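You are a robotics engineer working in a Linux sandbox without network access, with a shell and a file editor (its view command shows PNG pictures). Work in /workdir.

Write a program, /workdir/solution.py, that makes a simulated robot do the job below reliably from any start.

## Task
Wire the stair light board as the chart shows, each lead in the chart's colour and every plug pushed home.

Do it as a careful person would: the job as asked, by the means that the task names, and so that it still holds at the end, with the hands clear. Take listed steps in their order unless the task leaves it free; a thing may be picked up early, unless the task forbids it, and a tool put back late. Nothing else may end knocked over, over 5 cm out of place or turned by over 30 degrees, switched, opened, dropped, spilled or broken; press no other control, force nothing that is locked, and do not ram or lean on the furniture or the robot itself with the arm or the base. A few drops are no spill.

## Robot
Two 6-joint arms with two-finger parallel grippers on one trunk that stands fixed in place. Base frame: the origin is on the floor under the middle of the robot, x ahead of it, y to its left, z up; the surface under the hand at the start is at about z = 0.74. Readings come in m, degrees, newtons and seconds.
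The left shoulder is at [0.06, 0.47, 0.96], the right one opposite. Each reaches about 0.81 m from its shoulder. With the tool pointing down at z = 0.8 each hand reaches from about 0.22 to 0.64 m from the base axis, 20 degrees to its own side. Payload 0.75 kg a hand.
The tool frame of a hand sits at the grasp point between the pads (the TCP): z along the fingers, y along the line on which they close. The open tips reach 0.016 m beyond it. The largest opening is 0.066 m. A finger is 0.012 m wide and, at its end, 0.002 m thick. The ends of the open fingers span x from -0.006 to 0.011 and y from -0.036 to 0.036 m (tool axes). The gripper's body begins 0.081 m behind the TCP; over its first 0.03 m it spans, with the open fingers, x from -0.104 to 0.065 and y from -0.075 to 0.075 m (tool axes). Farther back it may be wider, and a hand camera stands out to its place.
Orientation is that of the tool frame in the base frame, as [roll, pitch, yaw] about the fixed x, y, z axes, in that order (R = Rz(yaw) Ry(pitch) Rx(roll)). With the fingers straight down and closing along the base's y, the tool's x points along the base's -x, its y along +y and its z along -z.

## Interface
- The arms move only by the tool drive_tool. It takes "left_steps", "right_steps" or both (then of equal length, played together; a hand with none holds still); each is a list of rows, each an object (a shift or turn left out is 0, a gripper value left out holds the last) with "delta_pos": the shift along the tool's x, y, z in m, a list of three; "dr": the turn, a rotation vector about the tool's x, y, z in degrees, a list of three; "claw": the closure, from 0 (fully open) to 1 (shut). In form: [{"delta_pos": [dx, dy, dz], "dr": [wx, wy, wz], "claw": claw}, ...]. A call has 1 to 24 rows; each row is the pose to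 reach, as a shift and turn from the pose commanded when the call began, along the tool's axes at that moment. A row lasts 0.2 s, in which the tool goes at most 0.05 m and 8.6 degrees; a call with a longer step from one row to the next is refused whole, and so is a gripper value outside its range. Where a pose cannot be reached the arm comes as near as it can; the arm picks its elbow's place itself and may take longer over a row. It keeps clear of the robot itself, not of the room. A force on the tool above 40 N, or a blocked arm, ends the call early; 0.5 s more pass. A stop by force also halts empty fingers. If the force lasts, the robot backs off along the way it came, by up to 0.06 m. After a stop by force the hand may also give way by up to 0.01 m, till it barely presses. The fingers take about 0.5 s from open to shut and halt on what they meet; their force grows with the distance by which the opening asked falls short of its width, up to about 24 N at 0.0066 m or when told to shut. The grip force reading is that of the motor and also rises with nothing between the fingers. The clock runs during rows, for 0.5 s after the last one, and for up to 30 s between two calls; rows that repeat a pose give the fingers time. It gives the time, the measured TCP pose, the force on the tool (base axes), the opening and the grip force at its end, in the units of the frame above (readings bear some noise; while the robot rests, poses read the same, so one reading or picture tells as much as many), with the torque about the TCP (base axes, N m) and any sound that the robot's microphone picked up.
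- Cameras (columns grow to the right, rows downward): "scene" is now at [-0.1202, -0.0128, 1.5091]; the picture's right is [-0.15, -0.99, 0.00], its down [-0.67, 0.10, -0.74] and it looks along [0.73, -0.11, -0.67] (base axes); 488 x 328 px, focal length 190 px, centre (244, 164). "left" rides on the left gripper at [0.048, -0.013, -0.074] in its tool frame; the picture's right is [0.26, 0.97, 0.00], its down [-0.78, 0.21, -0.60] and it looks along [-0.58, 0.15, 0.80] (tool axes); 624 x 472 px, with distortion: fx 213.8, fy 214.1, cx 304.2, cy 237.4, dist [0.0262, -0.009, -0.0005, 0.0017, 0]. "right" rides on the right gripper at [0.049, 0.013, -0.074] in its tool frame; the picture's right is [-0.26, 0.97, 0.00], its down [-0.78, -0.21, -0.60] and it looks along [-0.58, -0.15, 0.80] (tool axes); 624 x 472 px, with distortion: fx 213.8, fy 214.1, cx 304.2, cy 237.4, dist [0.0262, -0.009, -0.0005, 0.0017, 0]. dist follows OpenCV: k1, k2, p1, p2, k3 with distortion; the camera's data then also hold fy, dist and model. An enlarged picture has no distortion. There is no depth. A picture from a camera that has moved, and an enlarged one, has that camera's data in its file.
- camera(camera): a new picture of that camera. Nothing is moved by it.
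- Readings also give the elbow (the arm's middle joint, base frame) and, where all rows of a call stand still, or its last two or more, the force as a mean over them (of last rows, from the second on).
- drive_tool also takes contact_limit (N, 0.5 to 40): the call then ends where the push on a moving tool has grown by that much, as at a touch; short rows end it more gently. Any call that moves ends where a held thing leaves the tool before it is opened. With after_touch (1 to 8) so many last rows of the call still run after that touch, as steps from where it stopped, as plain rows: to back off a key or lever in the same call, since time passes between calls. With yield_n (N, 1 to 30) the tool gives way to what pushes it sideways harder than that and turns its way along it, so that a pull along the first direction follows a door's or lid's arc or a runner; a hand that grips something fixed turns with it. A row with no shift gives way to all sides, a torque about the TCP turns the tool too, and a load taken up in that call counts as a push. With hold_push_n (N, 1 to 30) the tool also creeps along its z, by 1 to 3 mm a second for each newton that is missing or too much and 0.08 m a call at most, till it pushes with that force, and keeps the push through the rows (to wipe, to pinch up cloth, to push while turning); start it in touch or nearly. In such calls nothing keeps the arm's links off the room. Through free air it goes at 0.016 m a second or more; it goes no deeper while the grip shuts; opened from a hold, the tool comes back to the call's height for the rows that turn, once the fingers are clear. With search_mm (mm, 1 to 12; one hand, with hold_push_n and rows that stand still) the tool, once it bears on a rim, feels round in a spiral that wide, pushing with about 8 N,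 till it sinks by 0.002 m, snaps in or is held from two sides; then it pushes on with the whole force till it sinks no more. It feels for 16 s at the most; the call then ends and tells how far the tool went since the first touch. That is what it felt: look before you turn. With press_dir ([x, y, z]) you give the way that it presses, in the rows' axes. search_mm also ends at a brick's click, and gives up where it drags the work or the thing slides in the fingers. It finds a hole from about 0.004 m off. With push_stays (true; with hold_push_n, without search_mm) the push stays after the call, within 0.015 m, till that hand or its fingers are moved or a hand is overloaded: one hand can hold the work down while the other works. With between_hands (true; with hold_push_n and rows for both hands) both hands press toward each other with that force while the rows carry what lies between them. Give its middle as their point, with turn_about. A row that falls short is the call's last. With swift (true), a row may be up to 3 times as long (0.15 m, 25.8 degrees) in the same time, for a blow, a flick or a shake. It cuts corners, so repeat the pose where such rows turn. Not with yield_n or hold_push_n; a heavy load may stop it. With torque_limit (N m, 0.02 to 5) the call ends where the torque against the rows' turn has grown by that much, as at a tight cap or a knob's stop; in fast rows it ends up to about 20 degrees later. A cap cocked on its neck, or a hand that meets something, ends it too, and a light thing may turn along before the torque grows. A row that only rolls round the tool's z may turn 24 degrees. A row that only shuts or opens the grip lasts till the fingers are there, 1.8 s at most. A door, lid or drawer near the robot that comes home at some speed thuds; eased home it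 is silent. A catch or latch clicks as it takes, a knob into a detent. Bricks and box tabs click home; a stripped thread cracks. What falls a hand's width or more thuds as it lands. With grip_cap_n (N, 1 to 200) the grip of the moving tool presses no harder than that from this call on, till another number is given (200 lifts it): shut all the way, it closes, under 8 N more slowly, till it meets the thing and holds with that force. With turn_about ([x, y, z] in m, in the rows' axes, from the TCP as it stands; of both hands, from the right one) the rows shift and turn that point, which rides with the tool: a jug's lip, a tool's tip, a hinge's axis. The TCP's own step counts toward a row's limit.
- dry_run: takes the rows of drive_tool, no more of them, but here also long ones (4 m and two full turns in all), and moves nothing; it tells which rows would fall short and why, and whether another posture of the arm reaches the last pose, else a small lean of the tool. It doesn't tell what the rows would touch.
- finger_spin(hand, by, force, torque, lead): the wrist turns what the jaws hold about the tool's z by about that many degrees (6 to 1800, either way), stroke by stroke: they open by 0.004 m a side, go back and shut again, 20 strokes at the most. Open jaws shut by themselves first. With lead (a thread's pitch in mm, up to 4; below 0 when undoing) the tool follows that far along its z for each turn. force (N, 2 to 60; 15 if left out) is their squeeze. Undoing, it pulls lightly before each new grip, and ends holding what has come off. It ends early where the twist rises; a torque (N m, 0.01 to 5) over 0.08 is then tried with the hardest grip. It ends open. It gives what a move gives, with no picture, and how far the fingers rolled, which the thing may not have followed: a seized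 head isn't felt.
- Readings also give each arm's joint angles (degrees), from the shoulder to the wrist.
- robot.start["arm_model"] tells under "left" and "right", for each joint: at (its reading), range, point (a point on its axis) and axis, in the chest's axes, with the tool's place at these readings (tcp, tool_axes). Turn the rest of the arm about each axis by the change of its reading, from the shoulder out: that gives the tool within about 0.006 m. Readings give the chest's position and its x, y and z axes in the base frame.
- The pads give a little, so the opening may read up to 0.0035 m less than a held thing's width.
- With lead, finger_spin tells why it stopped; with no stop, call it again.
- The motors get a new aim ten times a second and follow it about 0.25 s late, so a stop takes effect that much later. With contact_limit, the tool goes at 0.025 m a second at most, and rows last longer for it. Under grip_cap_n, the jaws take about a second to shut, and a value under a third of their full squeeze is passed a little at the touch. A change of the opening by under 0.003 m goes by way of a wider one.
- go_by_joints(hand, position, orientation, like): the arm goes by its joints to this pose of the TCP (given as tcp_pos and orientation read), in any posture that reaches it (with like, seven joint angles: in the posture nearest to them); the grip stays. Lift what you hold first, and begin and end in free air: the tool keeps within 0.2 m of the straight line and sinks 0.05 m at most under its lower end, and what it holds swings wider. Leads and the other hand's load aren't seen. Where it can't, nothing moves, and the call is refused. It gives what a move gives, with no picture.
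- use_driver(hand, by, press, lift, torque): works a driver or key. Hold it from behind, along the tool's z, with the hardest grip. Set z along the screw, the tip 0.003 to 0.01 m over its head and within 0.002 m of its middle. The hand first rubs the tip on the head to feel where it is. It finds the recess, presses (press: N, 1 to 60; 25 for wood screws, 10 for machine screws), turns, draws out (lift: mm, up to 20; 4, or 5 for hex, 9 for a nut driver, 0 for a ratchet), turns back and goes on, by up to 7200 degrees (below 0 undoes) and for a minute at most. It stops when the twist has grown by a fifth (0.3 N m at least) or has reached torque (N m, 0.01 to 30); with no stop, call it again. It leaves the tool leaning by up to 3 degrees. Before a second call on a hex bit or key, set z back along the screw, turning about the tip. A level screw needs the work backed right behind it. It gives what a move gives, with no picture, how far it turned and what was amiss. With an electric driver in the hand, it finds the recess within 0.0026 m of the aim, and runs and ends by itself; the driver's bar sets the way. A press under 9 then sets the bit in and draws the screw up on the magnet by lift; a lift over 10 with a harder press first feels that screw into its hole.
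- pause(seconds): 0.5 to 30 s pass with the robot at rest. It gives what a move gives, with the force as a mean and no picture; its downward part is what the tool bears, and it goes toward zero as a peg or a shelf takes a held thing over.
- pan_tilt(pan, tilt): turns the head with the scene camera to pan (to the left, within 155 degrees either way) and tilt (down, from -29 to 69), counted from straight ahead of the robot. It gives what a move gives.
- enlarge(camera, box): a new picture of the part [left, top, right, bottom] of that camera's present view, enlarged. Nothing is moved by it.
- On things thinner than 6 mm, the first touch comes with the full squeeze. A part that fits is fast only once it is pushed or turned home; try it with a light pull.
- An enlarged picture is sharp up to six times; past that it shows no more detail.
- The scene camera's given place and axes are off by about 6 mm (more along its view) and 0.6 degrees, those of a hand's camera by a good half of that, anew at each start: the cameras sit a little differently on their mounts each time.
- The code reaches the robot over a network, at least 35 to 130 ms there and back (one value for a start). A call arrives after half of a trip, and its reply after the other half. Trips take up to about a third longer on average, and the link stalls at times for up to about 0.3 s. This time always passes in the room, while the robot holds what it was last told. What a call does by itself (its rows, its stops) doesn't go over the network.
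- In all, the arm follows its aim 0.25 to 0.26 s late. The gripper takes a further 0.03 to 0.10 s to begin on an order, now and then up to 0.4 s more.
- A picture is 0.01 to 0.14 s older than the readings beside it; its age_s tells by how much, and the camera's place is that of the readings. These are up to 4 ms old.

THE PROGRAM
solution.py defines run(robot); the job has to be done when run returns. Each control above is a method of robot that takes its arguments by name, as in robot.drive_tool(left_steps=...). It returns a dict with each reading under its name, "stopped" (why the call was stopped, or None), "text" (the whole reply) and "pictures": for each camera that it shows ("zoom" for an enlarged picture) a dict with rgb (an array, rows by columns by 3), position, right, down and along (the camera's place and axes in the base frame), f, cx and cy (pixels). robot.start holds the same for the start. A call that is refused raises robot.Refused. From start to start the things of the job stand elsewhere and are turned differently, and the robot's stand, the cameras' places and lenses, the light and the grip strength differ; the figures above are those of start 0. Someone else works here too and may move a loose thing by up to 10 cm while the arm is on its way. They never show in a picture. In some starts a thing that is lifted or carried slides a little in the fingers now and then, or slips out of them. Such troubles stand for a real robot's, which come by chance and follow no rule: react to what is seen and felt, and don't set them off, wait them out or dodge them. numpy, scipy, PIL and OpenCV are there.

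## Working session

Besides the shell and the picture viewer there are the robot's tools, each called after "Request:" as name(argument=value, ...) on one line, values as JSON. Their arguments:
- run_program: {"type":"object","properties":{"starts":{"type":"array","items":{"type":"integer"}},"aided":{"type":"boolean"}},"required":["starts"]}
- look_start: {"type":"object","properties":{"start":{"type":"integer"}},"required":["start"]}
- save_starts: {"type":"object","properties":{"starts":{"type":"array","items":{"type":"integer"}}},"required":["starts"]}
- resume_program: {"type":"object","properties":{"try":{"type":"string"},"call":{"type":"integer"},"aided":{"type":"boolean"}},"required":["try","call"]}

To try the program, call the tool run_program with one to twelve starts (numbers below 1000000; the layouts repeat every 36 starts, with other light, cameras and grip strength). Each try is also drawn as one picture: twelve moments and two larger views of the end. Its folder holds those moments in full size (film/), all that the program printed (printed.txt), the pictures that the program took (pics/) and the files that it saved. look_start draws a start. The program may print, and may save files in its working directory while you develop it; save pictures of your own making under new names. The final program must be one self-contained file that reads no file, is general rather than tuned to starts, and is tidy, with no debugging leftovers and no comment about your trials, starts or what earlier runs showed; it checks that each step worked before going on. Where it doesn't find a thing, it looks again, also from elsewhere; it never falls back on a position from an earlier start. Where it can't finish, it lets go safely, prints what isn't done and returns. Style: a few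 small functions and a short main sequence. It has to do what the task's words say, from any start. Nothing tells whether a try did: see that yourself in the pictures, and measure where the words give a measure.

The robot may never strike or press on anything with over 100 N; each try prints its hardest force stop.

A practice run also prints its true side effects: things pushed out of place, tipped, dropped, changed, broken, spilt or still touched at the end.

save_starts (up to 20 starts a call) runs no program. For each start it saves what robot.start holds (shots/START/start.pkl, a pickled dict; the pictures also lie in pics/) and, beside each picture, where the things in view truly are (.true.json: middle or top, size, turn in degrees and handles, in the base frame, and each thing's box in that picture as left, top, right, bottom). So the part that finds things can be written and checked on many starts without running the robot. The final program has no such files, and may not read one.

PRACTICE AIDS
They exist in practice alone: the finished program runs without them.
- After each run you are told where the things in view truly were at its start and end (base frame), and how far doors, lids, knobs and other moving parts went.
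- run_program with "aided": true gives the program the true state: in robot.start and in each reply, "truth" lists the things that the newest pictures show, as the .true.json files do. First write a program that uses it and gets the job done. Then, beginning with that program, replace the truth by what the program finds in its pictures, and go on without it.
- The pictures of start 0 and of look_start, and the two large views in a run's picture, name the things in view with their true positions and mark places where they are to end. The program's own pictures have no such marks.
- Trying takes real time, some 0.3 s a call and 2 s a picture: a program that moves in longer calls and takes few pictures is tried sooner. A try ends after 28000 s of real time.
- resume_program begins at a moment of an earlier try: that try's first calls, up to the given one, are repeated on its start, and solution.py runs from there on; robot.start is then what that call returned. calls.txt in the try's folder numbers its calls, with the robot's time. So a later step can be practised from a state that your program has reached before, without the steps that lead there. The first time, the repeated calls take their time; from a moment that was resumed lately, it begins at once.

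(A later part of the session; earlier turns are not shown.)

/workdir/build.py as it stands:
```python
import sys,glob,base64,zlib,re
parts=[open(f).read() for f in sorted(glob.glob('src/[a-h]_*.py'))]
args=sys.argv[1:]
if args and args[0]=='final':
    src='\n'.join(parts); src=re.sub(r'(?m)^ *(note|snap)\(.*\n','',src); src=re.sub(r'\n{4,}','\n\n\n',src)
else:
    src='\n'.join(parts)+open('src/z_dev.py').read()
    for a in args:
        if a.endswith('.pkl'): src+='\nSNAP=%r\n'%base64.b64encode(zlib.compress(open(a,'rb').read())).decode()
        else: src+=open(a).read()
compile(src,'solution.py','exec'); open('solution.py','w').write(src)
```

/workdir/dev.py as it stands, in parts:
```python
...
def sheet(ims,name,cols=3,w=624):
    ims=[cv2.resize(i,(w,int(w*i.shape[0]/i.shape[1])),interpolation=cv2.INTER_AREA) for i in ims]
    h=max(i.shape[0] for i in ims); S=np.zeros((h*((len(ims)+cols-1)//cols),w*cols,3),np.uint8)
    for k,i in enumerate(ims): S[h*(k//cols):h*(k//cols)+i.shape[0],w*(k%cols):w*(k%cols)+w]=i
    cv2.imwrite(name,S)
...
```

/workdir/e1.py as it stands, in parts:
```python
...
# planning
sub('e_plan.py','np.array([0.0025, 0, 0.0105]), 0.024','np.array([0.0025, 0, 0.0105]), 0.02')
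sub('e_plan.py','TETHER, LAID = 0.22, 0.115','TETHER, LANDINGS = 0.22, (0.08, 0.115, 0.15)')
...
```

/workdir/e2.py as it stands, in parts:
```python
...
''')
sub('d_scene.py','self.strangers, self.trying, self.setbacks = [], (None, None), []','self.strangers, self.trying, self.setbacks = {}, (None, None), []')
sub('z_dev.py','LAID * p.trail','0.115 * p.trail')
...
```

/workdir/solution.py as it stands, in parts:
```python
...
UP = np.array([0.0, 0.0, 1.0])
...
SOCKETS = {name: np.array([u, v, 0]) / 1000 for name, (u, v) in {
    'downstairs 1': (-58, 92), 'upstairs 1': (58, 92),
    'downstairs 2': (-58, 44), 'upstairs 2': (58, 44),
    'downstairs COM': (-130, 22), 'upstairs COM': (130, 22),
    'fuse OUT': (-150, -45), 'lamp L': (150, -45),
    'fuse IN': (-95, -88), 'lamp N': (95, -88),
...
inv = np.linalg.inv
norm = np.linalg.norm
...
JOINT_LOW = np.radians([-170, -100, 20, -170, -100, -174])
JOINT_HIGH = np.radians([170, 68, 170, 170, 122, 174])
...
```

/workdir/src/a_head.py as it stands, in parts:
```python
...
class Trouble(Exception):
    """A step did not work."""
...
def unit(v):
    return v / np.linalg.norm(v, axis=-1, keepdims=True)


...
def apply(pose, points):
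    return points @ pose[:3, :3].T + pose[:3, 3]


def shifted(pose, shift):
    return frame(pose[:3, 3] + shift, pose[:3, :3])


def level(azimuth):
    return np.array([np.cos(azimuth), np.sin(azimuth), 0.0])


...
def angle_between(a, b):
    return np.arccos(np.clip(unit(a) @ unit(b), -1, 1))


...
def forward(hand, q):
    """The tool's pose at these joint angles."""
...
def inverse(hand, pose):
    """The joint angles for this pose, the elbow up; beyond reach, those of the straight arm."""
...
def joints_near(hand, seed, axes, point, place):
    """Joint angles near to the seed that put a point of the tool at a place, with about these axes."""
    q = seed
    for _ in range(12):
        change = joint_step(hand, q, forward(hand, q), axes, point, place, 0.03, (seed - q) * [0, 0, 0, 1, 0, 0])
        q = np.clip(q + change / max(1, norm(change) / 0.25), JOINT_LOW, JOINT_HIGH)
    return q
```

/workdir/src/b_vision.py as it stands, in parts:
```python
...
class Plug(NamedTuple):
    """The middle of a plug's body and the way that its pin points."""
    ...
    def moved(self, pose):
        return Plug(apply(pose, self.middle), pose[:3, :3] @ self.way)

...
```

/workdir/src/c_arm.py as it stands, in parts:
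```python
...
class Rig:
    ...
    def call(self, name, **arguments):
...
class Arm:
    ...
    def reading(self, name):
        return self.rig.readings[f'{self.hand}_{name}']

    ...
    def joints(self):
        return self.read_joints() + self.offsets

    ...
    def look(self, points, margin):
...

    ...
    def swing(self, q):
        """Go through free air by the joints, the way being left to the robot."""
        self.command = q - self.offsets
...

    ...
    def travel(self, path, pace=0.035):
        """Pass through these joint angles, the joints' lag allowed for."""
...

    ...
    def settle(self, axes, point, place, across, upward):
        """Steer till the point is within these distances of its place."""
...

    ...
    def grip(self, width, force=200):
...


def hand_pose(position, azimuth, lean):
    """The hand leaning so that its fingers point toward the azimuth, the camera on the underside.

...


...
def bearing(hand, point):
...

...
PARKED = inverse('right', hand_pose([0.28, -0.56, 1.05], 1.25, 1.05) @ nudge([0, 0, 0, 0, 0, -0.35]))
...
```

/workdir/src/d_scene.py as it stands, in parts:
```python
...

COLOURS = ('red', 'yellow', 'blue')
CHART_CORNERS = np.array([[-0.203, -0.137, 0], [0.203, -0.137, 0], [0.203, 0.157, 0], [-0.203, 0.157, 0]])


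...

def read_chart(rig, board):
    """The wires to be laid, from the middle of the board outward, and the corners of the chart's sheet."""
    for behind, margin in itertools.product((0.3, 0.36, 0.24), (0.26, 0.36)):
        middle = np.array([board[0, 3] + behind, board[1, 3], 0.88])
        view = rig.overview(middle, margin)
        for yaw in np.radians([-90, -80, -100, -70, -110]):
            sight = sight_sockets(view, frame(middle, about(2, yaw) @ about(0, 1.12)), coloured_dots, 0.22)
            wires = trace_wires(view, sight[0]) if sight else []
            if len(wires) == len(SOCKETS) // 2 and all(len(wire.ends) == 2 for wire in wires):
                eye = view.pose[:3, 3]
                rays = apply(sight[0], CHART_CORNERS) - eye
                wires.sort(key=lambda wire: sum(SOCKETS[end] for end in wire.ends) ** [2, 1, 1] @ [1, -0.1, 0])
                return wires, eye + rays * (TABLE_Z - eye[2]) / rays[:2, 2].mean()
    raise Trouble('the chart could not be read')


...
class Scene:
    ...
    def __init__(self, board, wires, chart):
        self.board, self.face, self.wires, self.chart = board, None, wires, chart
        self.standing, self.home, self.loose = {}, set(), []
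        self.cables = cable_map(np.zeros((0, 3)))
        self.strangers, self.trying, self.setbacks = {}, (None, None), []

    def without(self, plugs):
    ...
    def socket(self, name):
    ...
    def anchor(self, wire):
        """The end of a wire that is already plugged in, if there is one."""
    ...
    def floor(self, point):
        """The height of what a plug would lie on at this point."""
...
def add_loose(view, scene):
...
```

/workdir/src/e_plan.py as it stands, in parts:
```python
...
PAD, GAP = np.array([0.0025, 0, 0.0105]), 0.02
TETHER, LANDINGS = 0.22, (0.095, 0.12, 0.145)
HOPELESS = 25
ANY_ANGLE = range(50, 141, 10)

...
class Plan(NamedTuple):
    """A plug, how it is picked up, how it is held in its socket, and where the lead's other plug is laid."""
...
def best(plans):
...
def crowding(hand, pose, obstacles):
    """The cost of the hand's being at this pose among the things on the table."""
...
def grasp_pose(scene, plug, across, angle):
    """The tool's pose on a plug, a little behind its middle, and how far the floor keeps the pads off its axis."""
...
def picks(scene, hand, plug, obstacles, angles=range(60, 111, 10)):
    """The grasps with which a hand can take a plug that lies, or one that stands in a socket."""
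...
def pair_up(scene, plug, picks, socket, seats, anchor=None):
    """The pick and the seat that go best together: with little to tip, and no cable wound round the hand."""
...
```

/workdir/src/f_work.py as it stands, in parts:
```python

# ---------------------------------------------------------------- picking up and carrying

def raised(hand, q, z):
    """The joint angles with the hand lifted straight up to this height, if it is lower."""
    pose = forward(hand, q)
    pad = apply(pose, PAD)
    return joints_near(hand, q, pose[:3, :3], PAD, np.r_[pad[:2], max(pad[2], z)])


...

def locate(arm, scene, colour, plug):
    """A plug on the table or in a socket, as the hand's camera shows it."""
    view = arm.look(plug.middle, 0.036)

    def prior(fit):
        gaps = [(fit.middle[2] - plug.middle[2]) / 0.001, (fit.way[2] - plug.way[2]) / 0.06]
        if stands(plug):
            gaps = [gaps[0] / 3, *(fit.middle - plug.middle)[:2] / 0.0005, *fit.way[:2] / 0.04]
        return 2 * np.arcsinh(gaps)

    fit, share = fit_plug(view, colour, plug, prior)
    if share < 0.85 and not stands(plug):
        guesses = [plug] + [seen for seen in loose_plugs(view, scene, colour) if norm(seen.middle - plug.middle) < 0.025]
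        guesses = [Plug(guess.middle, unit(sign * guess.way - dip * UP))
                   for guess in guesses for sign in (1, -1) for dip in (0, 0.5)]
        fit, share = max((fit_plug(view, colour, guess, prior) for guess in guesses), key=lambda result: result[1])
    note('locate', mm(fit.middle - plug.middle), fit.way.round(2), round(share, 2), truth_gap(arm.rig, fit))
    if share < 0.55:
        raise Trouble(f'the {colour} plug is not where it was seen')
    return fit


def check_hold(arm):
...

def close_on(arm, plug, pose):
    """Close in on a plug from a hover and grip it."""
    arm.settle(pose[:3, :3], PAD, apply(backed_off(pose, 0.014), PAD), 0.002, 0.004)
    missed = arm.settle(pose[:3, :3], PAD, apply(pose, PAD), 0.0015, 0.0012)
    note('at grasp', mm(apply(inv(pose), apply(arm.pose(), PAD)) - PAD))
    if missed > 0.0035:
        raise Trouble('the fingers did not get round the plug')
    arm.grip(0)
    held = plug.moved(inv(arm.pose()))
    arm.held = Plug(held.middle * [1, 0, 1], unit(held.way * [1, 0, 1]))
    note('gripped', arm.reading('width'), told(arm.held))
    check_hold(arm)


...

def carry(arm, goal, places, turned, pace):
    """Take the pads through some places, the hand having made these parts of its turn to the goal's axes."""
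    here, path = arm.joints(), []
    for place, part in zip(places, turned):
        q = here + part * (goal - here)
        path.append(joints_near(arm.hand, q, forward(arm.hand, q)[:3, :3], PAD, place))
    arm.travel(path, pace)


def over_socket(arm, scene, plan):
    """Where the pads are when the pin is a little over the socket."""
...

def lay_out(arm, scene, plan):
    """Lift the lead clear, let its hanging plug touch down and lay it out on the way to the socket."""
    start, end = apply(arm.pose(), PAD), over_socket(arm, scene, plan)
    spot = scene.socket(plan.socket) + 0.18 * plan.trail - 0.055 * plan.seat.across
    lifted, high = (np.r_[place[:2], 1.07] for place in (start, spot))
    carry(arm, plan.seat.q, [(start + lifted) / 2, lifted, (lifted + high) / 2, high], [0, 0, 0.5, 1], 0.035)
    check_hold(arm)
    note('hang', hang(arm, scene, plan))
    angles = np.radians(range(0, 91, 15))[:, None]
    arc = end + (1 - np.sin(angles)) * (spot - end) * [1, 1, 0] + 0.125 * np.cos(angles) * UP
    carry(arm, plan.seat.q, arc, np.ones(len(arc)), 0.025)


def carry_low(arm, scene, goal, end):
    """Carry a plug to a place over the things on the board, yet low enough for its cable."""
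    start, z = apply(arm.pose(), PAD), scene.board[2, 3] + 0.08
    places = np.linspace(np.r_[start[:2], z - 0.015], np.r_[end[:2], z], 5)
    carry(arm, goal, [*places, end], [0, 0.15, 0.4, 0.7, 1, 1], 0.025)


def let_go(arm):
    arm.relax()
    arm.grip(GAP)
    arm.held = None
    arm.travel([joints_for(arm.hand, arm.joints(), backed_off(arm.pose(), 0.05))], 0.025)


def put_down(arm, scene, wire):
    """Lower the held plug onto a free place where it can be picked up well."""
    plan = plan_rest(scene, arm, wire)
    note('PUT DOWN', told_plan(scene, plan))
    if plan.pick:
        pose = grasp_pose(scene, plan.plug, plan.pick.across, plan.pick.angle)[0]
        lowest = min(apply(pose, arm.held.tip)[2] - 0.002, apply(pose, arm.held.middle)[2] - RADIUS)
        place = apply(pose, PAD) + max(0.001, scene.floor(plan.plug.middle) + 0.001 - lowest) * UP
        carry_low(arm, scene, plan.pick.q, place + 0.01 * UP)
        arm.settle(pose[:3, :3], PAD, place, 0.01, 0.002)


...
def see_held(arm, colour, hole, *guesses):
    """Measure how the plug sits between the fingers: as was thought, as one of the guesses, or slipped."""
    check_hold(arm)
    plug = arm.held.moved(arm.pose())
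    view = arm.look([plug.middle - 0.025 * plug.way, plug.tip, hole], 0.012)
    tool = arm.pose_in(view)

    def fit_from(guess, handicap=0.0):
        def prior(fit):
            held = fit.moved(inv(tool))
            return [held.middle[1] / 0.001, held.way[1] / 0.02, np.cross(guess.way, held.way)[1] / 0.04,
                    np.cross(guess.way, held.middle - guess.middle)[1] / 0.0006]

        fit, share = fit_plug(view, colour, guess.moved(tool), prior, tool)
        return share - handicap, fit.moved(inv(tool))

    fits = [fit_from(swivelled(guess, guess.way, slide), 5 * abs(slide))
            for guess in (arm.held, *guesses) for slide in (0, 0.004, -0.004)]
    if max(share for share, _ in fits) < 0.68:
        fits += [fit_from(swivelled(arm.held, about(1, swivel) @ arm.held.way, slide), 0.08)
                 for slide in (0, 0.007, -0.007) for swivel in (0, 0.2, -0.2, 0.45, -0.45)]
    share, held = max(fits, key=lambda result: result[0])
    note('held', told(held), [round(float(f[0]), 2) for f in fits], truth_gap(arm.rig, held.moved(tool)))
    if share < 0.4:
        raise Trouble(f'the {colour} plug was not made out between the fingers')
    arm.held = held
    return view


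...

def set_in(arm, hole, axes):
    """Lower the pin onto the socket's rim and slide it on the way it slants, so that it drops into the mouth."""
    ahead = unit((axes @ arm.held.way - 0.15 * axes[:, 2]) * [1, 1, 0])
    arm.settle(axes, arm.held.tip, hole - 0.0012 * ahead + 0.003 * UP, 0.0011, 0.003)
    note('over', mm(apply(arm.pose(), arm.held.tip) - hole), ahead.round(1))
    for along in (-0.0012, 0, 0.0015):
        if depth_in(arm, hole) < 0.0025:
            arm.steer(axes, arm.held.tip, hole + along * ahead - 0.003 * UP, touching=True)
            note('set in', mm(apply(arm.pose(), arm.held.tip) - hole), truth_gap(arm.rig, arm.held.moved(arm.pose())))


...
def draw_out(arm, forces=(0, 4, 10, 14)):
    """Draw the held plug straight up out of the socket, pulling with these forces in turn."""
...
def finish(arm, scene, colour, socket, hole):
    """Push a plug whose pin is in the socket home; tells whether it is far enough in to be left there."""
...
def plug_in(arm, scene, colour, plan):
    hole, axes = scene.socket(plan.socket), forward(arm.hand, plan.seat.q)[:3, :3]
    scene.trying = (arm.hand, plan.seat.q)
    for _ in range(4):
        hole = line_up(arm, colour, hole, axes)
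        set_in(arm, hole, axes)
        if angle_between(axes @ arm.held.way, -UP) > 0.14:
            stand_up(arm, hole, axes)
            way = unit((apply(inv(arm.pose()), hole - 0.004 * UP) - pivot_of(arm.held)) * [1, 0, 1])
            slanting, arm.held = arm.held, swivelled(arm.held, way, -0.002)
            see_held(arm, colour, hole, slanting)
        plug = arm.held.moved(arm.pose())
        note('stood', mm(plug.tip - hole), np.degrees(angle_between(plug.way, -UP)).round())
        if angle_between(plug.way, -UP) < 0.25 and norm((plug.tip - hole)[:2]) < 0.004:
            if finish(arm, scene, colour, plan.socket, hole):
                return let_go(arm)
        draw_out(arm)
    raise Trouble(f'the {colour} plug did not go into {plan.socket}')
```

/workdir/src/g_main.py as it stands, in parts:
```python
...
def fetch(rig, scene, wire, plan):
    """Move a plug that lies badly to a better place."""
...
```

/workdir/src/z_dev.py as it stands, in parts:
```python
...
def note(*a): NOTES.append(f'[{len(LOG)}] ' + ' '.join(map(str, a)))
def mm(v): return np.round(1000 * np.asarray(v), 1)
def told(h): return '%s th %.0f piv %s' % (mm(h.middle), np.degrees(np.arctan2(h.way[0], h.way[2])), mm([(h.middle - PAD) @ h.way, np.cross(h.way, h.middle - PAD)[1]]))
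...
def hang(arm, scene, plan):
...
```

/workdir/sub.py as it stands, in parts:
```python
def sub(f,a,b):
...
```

```bash
cd /workdir; cat src/g_main.py src/z_dev.py src/x_swing.py src/x_lim.py; cat brief.sh seg.py show.py sub.py
```

```text
# ---------------------------------------------------------------- the job

def fetch(rig, scene, wire, plan):
    """Move a plug that lies badly to a better place."""
    note('FETCH', told_plan(scene, plan))
    arm = rig.arms[plan.pick.hand]
    pick_up(arm, scene, wire.colour, plan)
    put_down(arm, scene, wire)
    let_go(arm)


def first_plug(rig, scene, wire):
    find_cables(rig, scene)
    if not scene.lying(wire.colour):
        search(rig, scene, [np.array([0.48, scene.board[1, 3] + y, TABLE_Z]) for y in (0.35, 0, -0.35)])
    plugs = scene.strangers[wire] = scene.lying(wire.colour)
    plan = best(plan_first(scene, wire, lead) for lead in leads_of(plugs))
    note('PLAN', told_plan(scene, plan))
    if plan.cost > HOPELESS:
        plan = plan_any(scene, plugs)
        if not plan.pick:
            raise Trouble(f'no {wire.colour} lead is within reach')
        return fetch(rig, scene, wire, plan)
    arm = rig.arms[plan.pick.hand]
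    pick_up(arm, scene, wire.colour, plan)
    lay_out(arm, scene, plan)
    plug_in(arm, scene, wire.colour, plan)


def lay_again(rig, scene, wire, anchor):
    """Pull a lead's first plug again, to lay its other plug down better."""
    plan = plan_first(scene, wire, [scene.seated(anchor)])
    note('LAY AGAIN', told_plan(scene, plan))
    if not plan.pick:
        raise Trouble(f'the plug in {anchor} cannot be pulled')
    arm = rig.arms[plan.pick.hand]
    pick_up(arm, scene, wire.colour, plan)
    scene.home.remove(anchor)
    draw_out(arm, (0, 12, 22, 27, 30))
    del scene.standing[anchor]
    lay_out(arm, scene, plan)
    plug_in(arm, scene, wire.colour, plan)


def free_end(scene, wire, anchor):
    """The loose plug of the lead that is plugged in here: it is near, it lies anew and it has no twin."""
    plugs = scene.lying(wire.colour)
    near = [plug for plug in plugs if norm(plug.middle - scene.socket(anchor)) < TETHER
            and all(norm(plug.middle - other.middle) > 0.008 for other in scene.strangers[wire])]
    return min(near, default=None, key=lambda plug: norm(plug.middle - scene.socket(anchor))
               + 0.1 * sum(norm(plug.middle - other.middle) < 0.06 for other in plugs))


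def second_plug(rig, scene, wire, anchor):
    if not free_end(scene, wire, anchor):
        search(rig, scene, [scene.socket(anchor)])
    plug = free_end(scene, wire, anchor)
    note('LANDED', plug and (mm(plug.moved(inv(scene.board)).middle), mm(norm(plug.middle - scene.socket(anchor))), np.degrees(azimuth_of(plug.moved(inv(scene.board)).way)).round()))
    way_out = plan_any(scene, [plug] if plug else [])
    if not way_out.pick or len(scene.setbacks) > 3:
        scene.setbacks = []
        return lay_again(rig, scene, wire, anchor)
    plan = plan_into(scene, plug, openings(scene, set(wire.ends) - {anchor}), scene.obstacles(plug), anchor)
    note('PLAN', told_plan(scene, plan))
    if plan.cost > HOPELESS:
        return fetch(rig, scene, wire, way_out)
    arm = rig.arms[plan.pick.hand]
    pick_up(arm, scene, wire.colour, plan, anchor)
    carry_low(arm, scene, plan.seat.q, over_socket(arm, scene, plan))
    plug_in(arm, scene, wire.colour, plan)


def press(rig, scene, wire, socket):
    """Take hold of a plug that stands in its socket and push it home."""
    plan = plan_any(scene, [scene.seated(socket)])
    note('PRESS', told_plan(scene, plan))
    if not plan.pick:
        raise Trouble(f'the plug in {socket} cannot be reached')
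    arm = rig.arms[plan.pick.hand]
    pick_up(arm, scene, wire.colour, plan)
    if not finish(arm, scene, wire.colour, socket, scene.socket(socket)):
        raise Trouble(f'the plug in {socket} did not go home')
    let_go(arm)


def next_step(rig, scene, wire):
    half_in = [end for end in wire.ends if end in scene.standing and end not in scene.home]
    if half_in:
        press(rig, scene, wire, half_in[0])
    elif scene.anchor(wire):
        second_plug(rig, scene, wire, scene.anchor(wire))
    else:
        first_plug(rig, scene, wire)


def withdraw(arm, scene, wire):
    """Get the hand empty and out of the way, whatever has happened."""
    if arm.held and arm.reading('width') > 0.002:
        with suppress(Trouble):
            draw_out(arm)
            put_down(arm, scene, wire)
    for _ in range(3):
        with suppress(Trouble):
            if arm.held:
                let_go(arm)
            return park(arm)


def lay_wire(rig, scene, wire):
    """Work on one wire, looking the table over after each step, till both its plugs are home."""
    scene.setbacks = []
    for _ in range(10):
        if scene.home.issuperset(wire.ends):
            return
        snap(rig, scene)
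        try:
            next_step(rig, scene, wire)
        except Trouble as trouble:
            print(f'{wire.colour} lead: {trouble}')
            note('TROUBLE', trouble)
            scene.setbacks.append(scene.trying)
        for arm in rig.arms.values():
            withdraw(arm, scene, wire)
        survey(rig, scene)


def set_up(rig):
    """Move the arms out of view, calibrate on the board, read the chart and find the leads."""
    for arm in rig.arms.values():
        arm.swing(PARKED)
    board = calibrate(rig, find_board(rig))
    scene = Scene(board, *read_chart(rig, board))
    survey(rig, scene)
    return scene


def run(robot):
    rig = Rig(robot)
    try:
        scene = set_up(rig)
    except Trouble as trouble:
        print(f'Nothing is wired: {trouble}.')
        return
    for wire in scene.wires * 2:
        lay_wire(rig, scene, wire)
    missing = [socket for socket in SOCKETS if socket not in scene.home]
    print(f'Not done: no plug is home in {", ".join(missing)}.' if missing else 'All the leads are plugged home.')

# ---------------------------------------------------------------- DEV ONLY
import pickle, time, base64, zlib, traceback
np.set_printoptions(precision=4, suppress=True, linewidth=220)
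LOG, NOTES, VIEWS, SNAPS, WALL = [], [], [], {}, []
def note(*a): NOTES.append(f'[{len(LOG)}] ' + ' '.join(map(str, a)))
def mm(v): return np.round(1000 * np.asarray(v), 1)
def told(h): return '%s th %.0f piv %s' % (mm(h.middle), np.degrees(np.arctan2(h.way[0], h.way[2])), mm([(h.middle - PAD) @ h.way, np.cross(h.way, h.middle - PAD)[1]]))
def told_plan(sc, p):
    if not p.pick: return 'NONE'
    s = '%.1f %s %s th%.0f g%.0f (%.1f)' % (p.cost, p.pick.hand, p.plug.middle.round(3), np.degrees(p.pick.angle), np.degrees(np.arccos(min(1, -p.pick.across[2]))), p.pick.cost)
    if p.seat: s += ' -> %s b%.0f sw%.0f (%.1f)' % (p.socket, np.degrees(p.seat.angle), np.degrees(wrapped(azimuth_of(p.seat.across) - bearing(p.seat.hand, sc.socket(p.socket)))), p.seat.cost)
    return s + ('' if p.trail is None else ' L%s' % (apply(inv(sc.board), sc.socket(p.socket) + 0.115 * p.trail)[:2] * 1000).round())
def truth_gap(rig, plug):
    T = [t for t in rig.readings.get('truth') or [] if 'plug' in t['name']]
    if not T: return ''
    c = plug.middle + 0.0025 * plug.way
    t = min(T, key=lambda t: norm(t['centre'] - c))
    return 'TRUE d%s z%.3f tilt %s/%.0f' % (mm(c - t['centre']).round(), t['centre'][2], t['tilt'], np.degrees(angle_between(plug.way, -UP)))
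def hang(arm, scene, plan):
    out = []
    for k in range(2):
        pad = apply(arm.pose(), PAD); B = np.array([plan.seat.across, np.cross(UP, plan.seat.across), UP])
        out.append([mm(B @ (t['centre'] - pad)).round() for t in arm.rig.readings.get('truth') or [] if 'plug' in t['name'] and t['centre'][2] > 0.83 and norm(t['centre'] - pad) > 0.04])
        if k == 0: arm.rig.call('pause', seconds=1.5)
    mate = sorted(scene.lying([c for c, p in scene.loose if norm(p.middle - plan.plug.middle) < 0.03][0]), key=lambda p: norm(p.middle - plan.plug.middle))[:2][-1] if not stands(plan.plug) else plan.plug
    return out, 'mate side', mm(np.cross(plan.plug.way, mate.middle - plan.plug.middle)[2]), 'trail', np.degrees(wrapped(azimuth_of(plan.trail) - azimuth_of(plan.seat.across))).round()
_call = Rig.call
def _logged(self, name, **k):
    t = time.time(); r = _call(self, name, **k); WALL.append((t, time.time()))
    LOG.append((name, k, {a: b for a, b in r.items() if a not in ('pictures',)}, {h: a.command.copy() for h, a in getattr(self, 'arms', {}).items()}))
    if r.get('stopped'): note('STOPPED', r['stopped'][:200])
    if r.get('heard'): note('HEARD', r['heard'])
    return r
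Rig.call = _logged
_vinit = View.__init__
def _vlog(self, picture, pose):
    _vinit(self, picture, pose); self.n = len(LOG); VIEWS.append(self)
View.__init__ = _vlog
def plain(x):
    if isinstance(x, tuple): return (type(x).__name__, [plain(y) for y in x])
    if isinstance(x, list): return [plain(y) for y in x]
    if isinstance(x, dict): return {(tuple(k) if isinstance(k, tuple) else k): plain(v) for k, v in x.items()}
    return x
def rich(x):
    if isinstance(x, tuple): return tuple(map(rich, x[1])) if x[0] == 'tuple' else globals()[x[0]](*map(rich, x[1]))
    if isinstance(x, list): return [rich(y) for y in x]
    if isinstance(x, dict): return {k: rich(v) for k, v in x.items()}
    return x
def snap(rig, scene):
    if SNAPS: dump()
    if sum('TROUBLE' in n for n in NOTES) >= MAXTROUBLE or len(LOG) > MAXCALLS: raise SystemError('dev limit')
    state = dict(mount=rig.scene_mount, lenses={c: {k: (v if k != 'rgb' else v.shape) for k, v in p.items()} for c, p in rig.lenses.items()},
                 arms={h: {k: v for k, v in a.__dict__.items() if k != 'rig'} for h, a in rig.arms.items()}, scene=scene.__dict__)
    SNAPS[len(LOG)] = pickle.dumps(plain(state)); note('snap', len(scene.loose), 'loose', len(scene.standing), 'standing', len(scene.home), 'home', 't', rig.readings['time_s'])
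def unsnap(robot, data):
    state = rich(pickle.loads(data))
    rig = Rig.__new__(Rig); rig.robot = robot; rig.readings = dict(robot.start); rig.scene_mount = state['mount']; rig.snapped = False
    rig.lenses = {c: dict(p, rgb=np.zeros(p['rgb'], np.uint8)) for c, p in state['lenses'].items()}
    rig.arms = {}
    for h, d in state['arms'].items():
        a = rig.arms[h] = Arm.__new__(Arm); a.__dict__.update(d); a.rig = rig
    scene = Scene.__new__(Scene); scene.__dict__.update(state['scene'])
    return rig, scene
def dump():
    pickle.dump(WALL, open('wall.pkl', 'wb')); pickle.dump(LOG, open('log.pkl', 'wb')); pickle.dump(SNAPS, open('snaps.pkl', 'wb')); open('notes.txt', 'w').write('\n'.join(NOTES) + '\n')
    pickle.dump([(v.n, cv2.imencode('.jpg', v.rgb, [cv2.IMWRITE_JPEG_QUALITY, 96, cv2.IMWRITE_JPEG_SAMPLING_FACTOR, cv2.IMWRITE_JPEG_SAMPLING_FACTOR_444])[1], v.pose, v.f, v.centre) for v in VIEWS], open('views.pkl', 'wb'))
_run = run
def run(robot):
    t = time.time()
    try: _run(robot)
    except Exception: note('CRASH', traceback.format_exc()); print(traceback.format_exc()[-400:])
    finally: dump(); print(sum('TROUBLE' in n for n in NOTES), 'troubles', len(LOG), 'calls', round(time.time() - t), 's')
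MAXTROUBLE, MAXCALLS = 7, 1000
def hang(arm, scene, plan):
    for k in range(22):
        pad = apply(arm.pose(), PAD); B = np.array([plan.seat.across, np.cross(UP, plan.seat.across), UP])
        note(arm.rig.readings['time_s'], [(mm(B @ (t['centre'] - pad)).round(), t['tilt']) for t in arm.rig.readings.get('truth') or [] if 'plug' in t['name'] and t['centre'][2] > 0.83 and norm(t['centre'] - pad) > 0.04])
        arm.rig.call('pause', seconds=0.5)
    raise SystemError('stop')
MAXTROUBLE, MAXCALLS = 7, 1000
grep -E "PLAN|LANDED|TROUBLE|STOPPED|FETCH|LAY AGAIN|PRESS|PUT DOWN|pushed|MOVED|calibrated|HEARD (thud|pop)" runs/$1/notes.txt | sed 's/array(//g; s/np.float64//g; s/; the commanded.*//' | cut -c1-150
import sys,re,glob
d=glob.glob('/workdir/runs/'+sys.argv[1]+'*')[0]
for r in sys.argv[2:]:
    a,b=map(int,r.split('-')); print('--',r)
    for l in open(d+'/notes.txt'):
        m=re.match(r'\[(\d+)\]',l)
        if m and a<=int(m[1])<=b: print(l.rstrip().replace('array(','').replace('np.float64','')[:190])
exec(open('/workdir/dev.py').read())
d=glob.glob('/workdir/runs/'+sys.argv[1]+'*')[0]; V=loadviews(d)
if len(sys.argv)<3: print([v.n for v in V])
else:
    ns=[int(x) for x in sys.argv[2].split(',')]; cols=int(sys.argv[3]) if len(sys.argv)>3 else 3; w=int(sys.argv[4]) if len(sys.argv)>4 else 500
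    sheet([label(v.rgb[:,:,::-1],v.n) for v in V if v.n in ns],'/workdir/v/a.png',cols,w)
def sub(f,a,b):
    f='/workdir/src/'+f; s=open(f).read(); assert s.count(a)==1,(f,a,s.count(a)); open(f,'w').write(s.replace(a,b))
```

```bash
cd /workdir; cat > ed1.py <<'EOF'
from sub import sub
sub('d_scene.py', '''def read_chart(rig, board):
    """The wires to be laid, from the middle of the board outward, and the corners of the chart's sheet."""''',
'''def urgency(board, wire):
    """Wires at the board's sides can wait; of the others, those that are hard to reach go in first."""
    middle = np.mean([SOCKETS[end] for end in wire.ends], axis=0)
    return abs(middle[0]) < 0.1, abs(apply(board, middle)[0] - EASY_REACH)


def read_chart(rig, board):
    """The wires to be laid, in their order, and the corners of the chart's sheet."""''')
sub('d_scene.py', '''                wires.sort(key=lambda wire: sum(SOCKETS[end] for end in wire.ends) ** [2, 1, 1] @ [1, -0.1, 0])
''', '''                wires.sort(key=lambda wire: urgency(board, wire), reverse=True)
''')
sub('d_scene.py', '''COLOURS = ('red', 'yellow', 'blue')
''', '''COLOURS = ('red', 'yellow', 'blue')
EASY_REACH = 0.36
''')
sub('d_scene.py', '''        self.strangers, self.trying, self.setbacks = {}, (None, None), []
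''', '''        self.strangers, self.trying, self.setbacks, self.layings = {}, (None, None), [], 0
''')
s=open('src/f_work.py').read()
a=s.index('def raised('); b=s.index('def locate(')
s=s[:a]+'''def column(hand, q):
    """The joint angles that lift the hand straight up from these, over all that stands on the table."""
    pose = forward(hand, q)
    x, y, z = apply(pose, PAD)
    return [joints_near(hand, q, pose[:3, :3], PAD, np.array([x, y, max(z, height)])) for height in (0.88, 0.98)]


def joints_for(hand, q, pose):
    return joints_near(hand, q, pose[:3, :3], PAD, apply(pose, PAD))


def backed_off(pose, distance):
    return shifted(pose, -distance * pose[:3, 2])


def go_to(arm, goal):
    """Bring the hand to these joint angles: up, across and down."""
    arm.travel([*column(arm.hand, arm.joints()), *column(arm.hand, goal)[::-1], goal], 0.045)


def park(arm):
    if norm(arm.joints() - PARKED) > 0.2:
        if apply(arm.pose(), PAD)[2] < 0.96:
            arm.travel(column(arm.hand, arm.joints()), 0.045)
        arm.swing(PARKED)


def search(rig, scene, centres):
    """Look for loose plugs from above these places, with the hands' cameras."""
    obstacles = scene.obstacles(Plug(np.zeros(3), UP))
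    for arm, centre in itertools.product(rig.arms.values(), centres):
        toward = bearing(arm.hand, centre)
        pose = hand_pose(np.r_[centre[:2], 1.02] - 0.06 * level(toward), toward, 0.3)
        q = joints_for(arm.hand, np.clip(inverse(arm.hand, pose), JOINT_LOW + 0.1, JOINT_HIGH - 0.1), pose)
        reached = forward(arm.hand, q)
        if norm(reached[:3, 3] - pose[:3, 3]) < 0.02 and crowding(arm.hand, reached, obstacles) < 1:
            go_to(arm, inverse(arm.hand, backed_off(reached, 0.01)))
            add_loose(arm.look(centre, 0.2), scene)
            park(arm)


def hover(arm, scene, plug, grasp):
    scene.trying = (arm.hand, grasp.q)
    pose = backed_off(grasp_pose(scene, plug, grasp.across, grasp.angle)[0], 0.03)
    go_to(arm, joints_for(arm.hand, grasp.q, pose))


'''+s[b:]
a=s.index('def close_on('); b=s.index('def carry(')
s=s[:a]+'''def close_on(arm, scene, plug, grasp):
    """Close in on a plug from a hover and grip it."""
    pose = grasp_pose(scene, plug, grasp.across, grasp.angle)[0]
    arm.settle(pose[:3, :3], PAD, apply(backed_off(pose, 0.014), PAD), 0.002, 0.004)
    arm.settle(pose[:3, :3], PAD, apply(pose, PAD), 0.0015, 0.0012)
    miss = apply(arm.pose(), PAD) - apply(pose, PAD)
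    note('at grasp', mm([miss @ plug.way, miss @ pose[:3, 1], miss @ grasp.across]))
    if abs(miss @ plug.way) > 0.0045 or abs(miss @ pose[:3, 1]) > 0.003 or miss @ grasp.across < -0.003:
        raise Trouble('the fingers did not get round the plug')
    arm.grip(0)
    held = plug.moved(inv(arm.pose()))
    arm.held = Plug(held.middle * [1, 0, 1], unit(held.way * [1, 0, 1]))
    note('gripped', arm.reading('width'), told(arm.held))
    check_hold(arm)


def pick_up(arm, scene, colour, plan, anchor=None):
    """Look at the plan's plug from near by, choose the grasp anew and take the plug."""
    plug, pick = plan.plug, plan.pick
    arm.grip(GAP)
    for leave_to_change in (10, 0.25):
        hover(arm, scene, plug, pick)
        plug, before = locate(arm, scene, colour, plug), pick
        scene.loose = [(c, plug if c == colour and norm(p.middle - plug.middle) < 0.025 else p) for c, p in scene.loose]
        options = [grasp._replace(cost=grasp.cost + 0.5 * (norm(grasp.q - before.q) > 0.1))
                   for grasp in picks(scene, arm.hand, plug, scene.obstacles(plug), ANY_ANGLE)
                   if norm(grasp.q - before.q) < leave_to_change]
        pick = (pair_up(scene, plug, options, plan.socket, [plan.seat], anchor) if plan.seat
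                else best(Plan(grasp.cost, plug, grasp) for grasp in options)).pick
        if not pick:
            raise Trouble(f'the fingers cannot get at the {colour} plug')
        if norm(pick.q - before.q) < 0.25:
            return close_on(arm, scene, plug, pick)


'''+s[b:]
a=s.index('def lay_out('); b=s.index('def let_go(')
s=s[:a]+'''def lay_out(arm, scene, plan):
    """Lift the lead clear, let its hanging plug come to rest and touch down, and lay it out toward the socket."""
    start, end = apply(arm.pose(), PAD), over_socket(arm, scene, plan)
    landing = scene.socket(plan.socket) + 0.145 * plan.trail
    spot = np.r_[landing[:2], scene.floor(landing) + HANG_DROP] - HANG_AHEAD * plan.seat.across
    lifted, high = (np.r_[place[:2], 1.11] for place in (start, spot))
    carry(arm, plan.seat.q, [(start + lifted) / 2, lifted, (lifted + high) / 2, high], [0, 0, 0.5, 1], 0.035)
    arm.rig.call('pause', seconds=4.5)
    check_hold(arm)
    note('hang', hang(arm, scene, plan))
    parts = np.linspace(0, 1, 7)[:, None]
    carry(arm, plan.seat.q, spot + (end - spot) * parts ** [1, 1, 1.5], np.ones(len(parts)), 0.022)


def carry_low(arm, scene, goal, end, anchor):
    """Carry a plug to a place over the things on the board, as high as its cable allows."""
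    places = np.linspace(apply(arm.pose(), PAD), end, 5)
    spans = norm((places - scene.socket(anchor))[:, :2], axis=1) if anchor else 0
    places[:, 2] = scene.board[2, 3] + np.clip(0.03 + np.sqrt(np.maximum(0.135 ** 2 - spans ** 2, 0)), 0.065, 0.11)
    carry(arm, goal, [*places, end], [0, 0.15, 0.4, 0.7, 1, 1], 0.025)


'''+s[b:]
s=s.replace("carry_low(arm, scene, plan.pick.q, place + 0.01 * UP)","carry_low(arm, scene, plan.pick.q, place + 0.01 * UP, scene.anchor(wire))")
s=s.replace('''# ---------------------------------------------------------------- picking up and carrying
''','''# ---------------------------------------------------------------- picking up and carrying

# Where the free plug's pin hangs when a lead is held by its other plug.
HANG_AHEAD, HANG_DROP = 0.05, 0.215

''')
open('src/f_work.py','w').write(s)
sub('e_plan.py','HOPELESS = 25\n','RISKY, HOPELESS = 10, 25\n')
sub('g_main.py','''    draw_out(arm, (0, 12, 22, 27, 30))
''','''    draw_out(arm, (0, 12, 22, 27, 30, 15, 32, 15, 34))
''')
sub('g_main.py','''    if not way_out.pick or len(scene.setbacks) > 3:
        scene.setbacks = []
''','''    if way_out.cost > RISKY + 5 * scene.layings or len(scene.setbacks) > 3:
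        scene.setbacks, scene.layings = [], scene.layings + 1
''')
sub('g_main.py','''    if plan.cost > HOPELESS:
        return fetch(rig, scene, wire, way_out)
''','''    if plan.cost > HOPELESS or plan.pick.cost > max(RISKY, way_out.cost + 5):
        return fetch(rig, scene, wire, way_out)
''')
sub('g_main.py','over_socket(arm, scene, plan))\n','over_socket(arm, scene, plan), anchor)\n')
sub('g_main.py','''    scene.setbacks = []
    for _ in range(10):''','''    scene.setbacks, scene.layings = [], 0
    for _ in range(10):''')
sub('z_dev.py','''    for k in range(2):
        pad''','''    for k in range(1):
        pad''')
sub('z_dev.py','''        if k == 0: arm.rig.call('pause', seconds=1.5)
''','')
EOF
python3 ed1.py && python3 build.py src/x_lim.py && cat dev.py && python3 seg.py 021_start22 420-445 && python3 seg.py 021_start0 495-535
```

```text
import json,pickle,glob,sys,os,time
for _f in sorted(glob.glob('/workdir/src/[a-h]_*.py')): exec(compile(open(_f).read(),_f,'exec'))
from mont import mont
np.set_printoptions(precision=4,suppress=True,linewidth=200)
def loadpic(f):
    p=json.load(open(f[:-4]+'.json')); p={k:(np.array(v) if isinstance(v,list) else v) for k,v in p.items()}; p['rgb']=cv2.imread(f)[:,:,::-1].copy(); return p
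def loadview(f):
    p=loadpic(f); return View(p,camera_pose(p))
def draw(view,plugs,k=2,im=None):
    if im is None: im=cv2.resize(view.rgb[:,:,::-1],None,fx=k,fy=k,interpolation=cv2.INTER_CUBIC)
    for plug in plugs:
        o,n=silhouette(view,plug); px=view.project(plug.middle+o)
        for u in np.r_[px,view.project(plug.tip[None]),view.project((plug.middle-plug.way*(BODY/2+0.01))[None])]:
            if np.abs(u).max()<5000: cv2.circle(im,tuple(np.round((u+0.5)*k-0.5).astype(int)),1,(0,255,0),-1)
    return im
def loadviews(d):
    out=[]
    for n,j,pose,f,c in pickle.load(open(d+'/views.pkl','rb')):
        v=View.__new__(View); v.rgb=cv2.imdecode(j,1); v.pose=pose; v.f=f; v.centre=c; v.n=n; out.append(v)
    return out
def sheet(ims,name,cols=3,w=624):
    ims=[cv2.resize(i,(w,int(w*i.shape[0]/i.shape[1])),interpolation=cv2.INTER_AREA) for i in ims]
    h=max(i.shape[0] for i in ims); S=np.zeros((h*((len(ims)+cols-1)//cols),w*cols,3),np.uint8)
    for k,i in enumerate(ims): S[h*(k//cols):h*(k//cols)+i.shape[0],w*(k%cols):w*(k%cols)+w]=i
    cv2.imwrite(name,S)
def label(im,t):
    im=np.ascontiguousarray(im); cv2.putText(im,str(t),(5,int(im.shape[1]/25)),0,im.shape[1]/800,(255,0,255),max(1,im.shape[1]//400)); return im
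def jac(hand,q):
    P=forward(hand,q); J=np.zeros((6,6))
    for j in range(6):
        Q=forward(hand,q+1e-5*np.eye(6)[j]); J[:3,j]=(Q[:3,3]-P[:3,3])/1e-5; J[3:,j]=turn_of(Q[:3,:3]@P[:3,:3].T)/1e-5
    return J
def rpose(r,h): return frame(r[h+'_tcp_pos'],Rotation.from_euler('xyz',r[h+'_orientation'],degrees=True).as_matrix())

def toolpose(d,n,hand,snapf):
    st=pickle.load(open(snapf,'rb'))['arms'][hand]; L=pickle.load(open(d+'/log.pkl','rb'))
    r=[l[2] for l in L[:n] if hand+'_tcp_pos' in l[2]][-1]; q=np.radians(np.delete(r[hand+'_joint angles'],2))
    return forward(hand,q+st['offsets'])@inv(forward(hand,q))@rpose(r,hand)
def loadrun(tag):
    d=sorted(glob.glob('/workdir/runs/'+tag+'*'))[0]
    L=pickle.load(open(d+'/log.pkl','rb')); S=pickle.load(open(d+'/snaps.pkl','rb')); V={v.n:v for v in loadviews(d)}
    return d,L,S,V
def rich(x):
    if isinstance(x, tuple): return tuple(map(rich, x[1])) if x[0] == 'tuple' else globals()[x[0]](*map(rich, x[1]))
    if isinstance(x, list): return [rich(y) for y in x]
    if isinstance(x, dict): return {k: rich(v) for k, v in x.items()}
    return x
def state(S,n=None):
    k=max([k for k in S if n is None or k<=n] or [min(S)]); st=rich(pickle.loads(S[k])); sc=Scene.__new__(Scene); sc.__dict__.update(st['scene']); return st,sc
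def tool_of(st,L,v):
    h=L[v.n-1][1]['camera']; a=st['arms'][h]; return h,v.pose@inv(a['camera']@a['mount'])
-- 420-445
[421] snap 3 loose 9 standing 9 home t 600.5
[421] LANDED ([ 86.1, -88.6,   6. ]), (181.2), (-23.0))
[421] PLAN 2.0 right [ 0.292 -0.145  0.782] th80 g0 (0.2) -> supply L b45 sw15 (0.4)
[424] locate [-0.6  0.5  0.9] [-0.43 -0.9  -0.  ] 0.97 TRUE d[-0. -1.  0.] z0.782 tilt 90/90
[426] at grasp [ 0.3  0.9 -0. ]
[427] gripped 0.0104 [ 6.9 -0.  11.3] th 80 piv [ 4.5 -0.1]
[430] held [ 6.2 -0.2 11.7] th 74 piv [ 3.9 -0.1] [0.67, 0.01, 0.65, 0.59, 0.4, 0.53, 0.54, 0.41, -0.05, 0.54, 0.3, 0.56, 0.18, 0.28, 0.32, 0.48, 0.36, 0.45] TRUE d[-1. -2.  1.] z0.807 tilt 
[430] socket [1.4 0.7 1.1] 0.98 tip [-2.8  1.1  8.5]
[432] over [1.1 1.9 3.4] [-0.3 -1.  -0. ]
[433] set in [-4.1  5.7 -0.8] TRUE d[-1. -0.  1.] z0.798 tilt 36/29
[434] set in [-4.1  5.8 -0.8] TRUE d[-1. -0.  1.] z0.798 tilt 36/29
[435] set in [-4.5  5.4 -1.2] TRUE d[-1. -1.  1.] z0.798 tilt 35/29
[441] vaulted 0.1
[442] held [1.1 0.5 9.9] th 52 piv [-1.5 -0.4] [0.76, 0.1, 0.72, 0.71, 0.12, 0.69] TRUE d[-1. -2.  1.] z0.801 tilt 17/7
[442] stood [-2.2 -2.4 -0.7] 7.0
[443] push 1 [-3.3  9.  33.2] -5.7 [1.7, 1.4, 3.3] TRUE d[-2. -2.  1.] z0.808 tilt 13/3
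[444] push 4 [-8.6  7.3 33.3] -5.9 [3.9, 5.7, -7.1] TRUE d[-2. -1.  1.] z0.808 tilt 13/3
[445] held [ 0.3  0.2 11.5] th 60 piv [-1.4 -1.9] [0.56, 0.54, 0.54, 0.48, 0.7, 0.47, 0.56, 0.43, 0.16, 0.66, 0.45, 0.5, 0.24, 0.48, 0.7, 0.47, 0.38, 0.51] TRUE d[-1. -0.  0.] z0.808 tilt 13
[445] pushed False -5.9
-- 495-535
[495] hang ([[[  60.,    6., -201.])], [[  58.,   -5., -205.])]], 'mate side', (41.9), 'trail', (-7.0))
[498] held [ 7.4  0.1 14.7] th 89 piv [ 4.9 -4.1] [0.98, 0.96, 0.96] TRUE d[ 0. -4. -2.] z0.808 tilt 37/34
[498] socket [ 0.6 -0.3 -0.5] 1.0 tip [ 1.  -0.2  9.9]
[502] over [ 1.3 -2.8  7.7] [-0.6  0.8 -0. ]
[503] set in [ 1.3 -1.1 -2.6] TRUE d[ 0. -4. -2.] z0.796 tilt 36/34
[510] vaulted -0.4
[511] held [ 3.8  0.2 16.5] th 51 piv [ 4.8 -3.8] [0.82, 0.87, 0.8, 0.6, 0.62, 0.55] TRUE d[ 0. -3. -2.] z0.798 tilt 3/4
[511] stood [ 1.6 -1.8 -4.7] 4.0
[512] push 1 [ 0.2 -0.1 31.4] 2.4 [-1.4, 1.6, -7.9] TRUE d[ 0. -3. -1.] z0.800 tilt 2/2
[513] push 4 [ 0.2 -0.2 31.6] 2.2 [-5.1, 7.3, 2.5] TRUE d[-0. -3. -1.] z0.800 tilt 2/2
[514] held [ 3.7  0.2 16.6] th 49 piv [ 4.9 -3.9] [0.77, 0.75, 0.75] TRUE d[-1. -3. -1.] z0.800 tilt 2/4
[514] pushed False 2.1
[515] pull 0 [ 2.7 -2.4 16.8] [4.8, -5.8, -6.3]
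[519] held [ 3.6  0.2 17. ] th 49 piv [ 5.1 -4.2] [0.91, 0.55, 0.89] TRUE d[ 1. -3. -2.] z0.816 tilt 5/7
[519] socket [ 0.3 -0.2 -0.2] 1.0 tip [ 1.3 -1.  13.8]
[523] over [ 2.3 -2.1  8. ] [-0.2  1.  -0. ]
[524] set in [ 1.3 -0.9 -1. ] TRUE d[-0. -4. -1.] z0.801 tilt 4/6
[525] set in [ 1.3 -1.7 -1.7] TRUE d[-0. -3. -2.] z0.801 tilt 4/7
[526] set in [ 0.4 -0.2 -2.9] TRUE d[-0. -4. -1.] z0.799 tilt 8/7
[526] stood [ 0.4 -0.2 -2.9] 7.0
[527] push 1 [-0.9  1.3 32.6] 1.4 [-0.1, 0.5, -6.4] TRUE d[-0. -3. -2.] z0.801 tilt 6/3
[528] push 4 [ 0.1  0.  34.4] -0.4 [-4.0, 3.3, 2.6] TRUE d[-0. -3. -2.] z0.803 tilt 6/3
[529] held [ 3.2  0.2 17.5] th 46 piv [ 5.4 -4.6] [0.89, 0.87, 0.84] TRUE d[ 0. -4. -1.] z0.802 tilt 6/6
[529] pushed False -0.5
[530] pull 0 [ 1.6 -2.2 16.9] [4.8, -4.6, -6.0]
[532] held [ 3.3  0.8 17.6] th 44 piv [ 5.6 -4.3] [0.79, 0.75, 0.75] TRUE d[ 1. -4. -2.] z0.817 tilt 9/12
[532] socket [ 0.1 -0.3  0.6] 1.0 tip [ 2.1 -0.5 14.1]
[534] over [0.1 1.3 2.4] [ 0. -1. -0.]
[535] set in [ 0.9 -0.1 -0.4] TRUE d[ 2. -3. -2.] z0.802 tilt 9/12
```

```bash
cd /workdir; cat > ed2.py <<'EOF'
from sub import sub
sub('f_work.py','''        if angle_between(axes @ arm.held.way, -UP) > 0.14:
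''','''        if off_centre(arm, hole) < 0.004 and angle_between(axes @ arm.held.way, -UP) > 0.14:
''')
sub('f_work.py','''        plug = arm.held.moved(arm.pose())
        note('stood', mm(plug.tip - hole), np.degrees(angle_between(plug.way, -UP)).round())
        if angle_between(plug.way, -UP) < 0.25 and norm((plug.tip - hole)[:2]) < 0.004:
            if finish(arm, scene, colour, plan.socket, hole):
                return let_go(arm)
''','''        note('stood', mm(arm.held.moved(arm.pose()).tip - hole), np.degrees(angle_between(arm.held.moved(arm.pose()).way, -UP)).round())
        upright = angle_between(arm.pose()[:3, :3] @ arm.held.way, -UP) < 0.25
        if upright and off_centre(arm, hole) < 0.004 and finish(arm, scene, colour, plan.socket, hole):
            return let_go(arm)
''')
sub('f_work.py','''def set_in(arm, hole, axes):''','''def off_centre(arm, hole):
    return norm((apply(arm.pose(), arm.held.tip) - hole)[:2])


def set_in(arm, hole, axes):''')
EOF
python3 ed2.py && python3 build.py src/x_lim.py && cp -r src old/src_023
```

```text
(no output)
```

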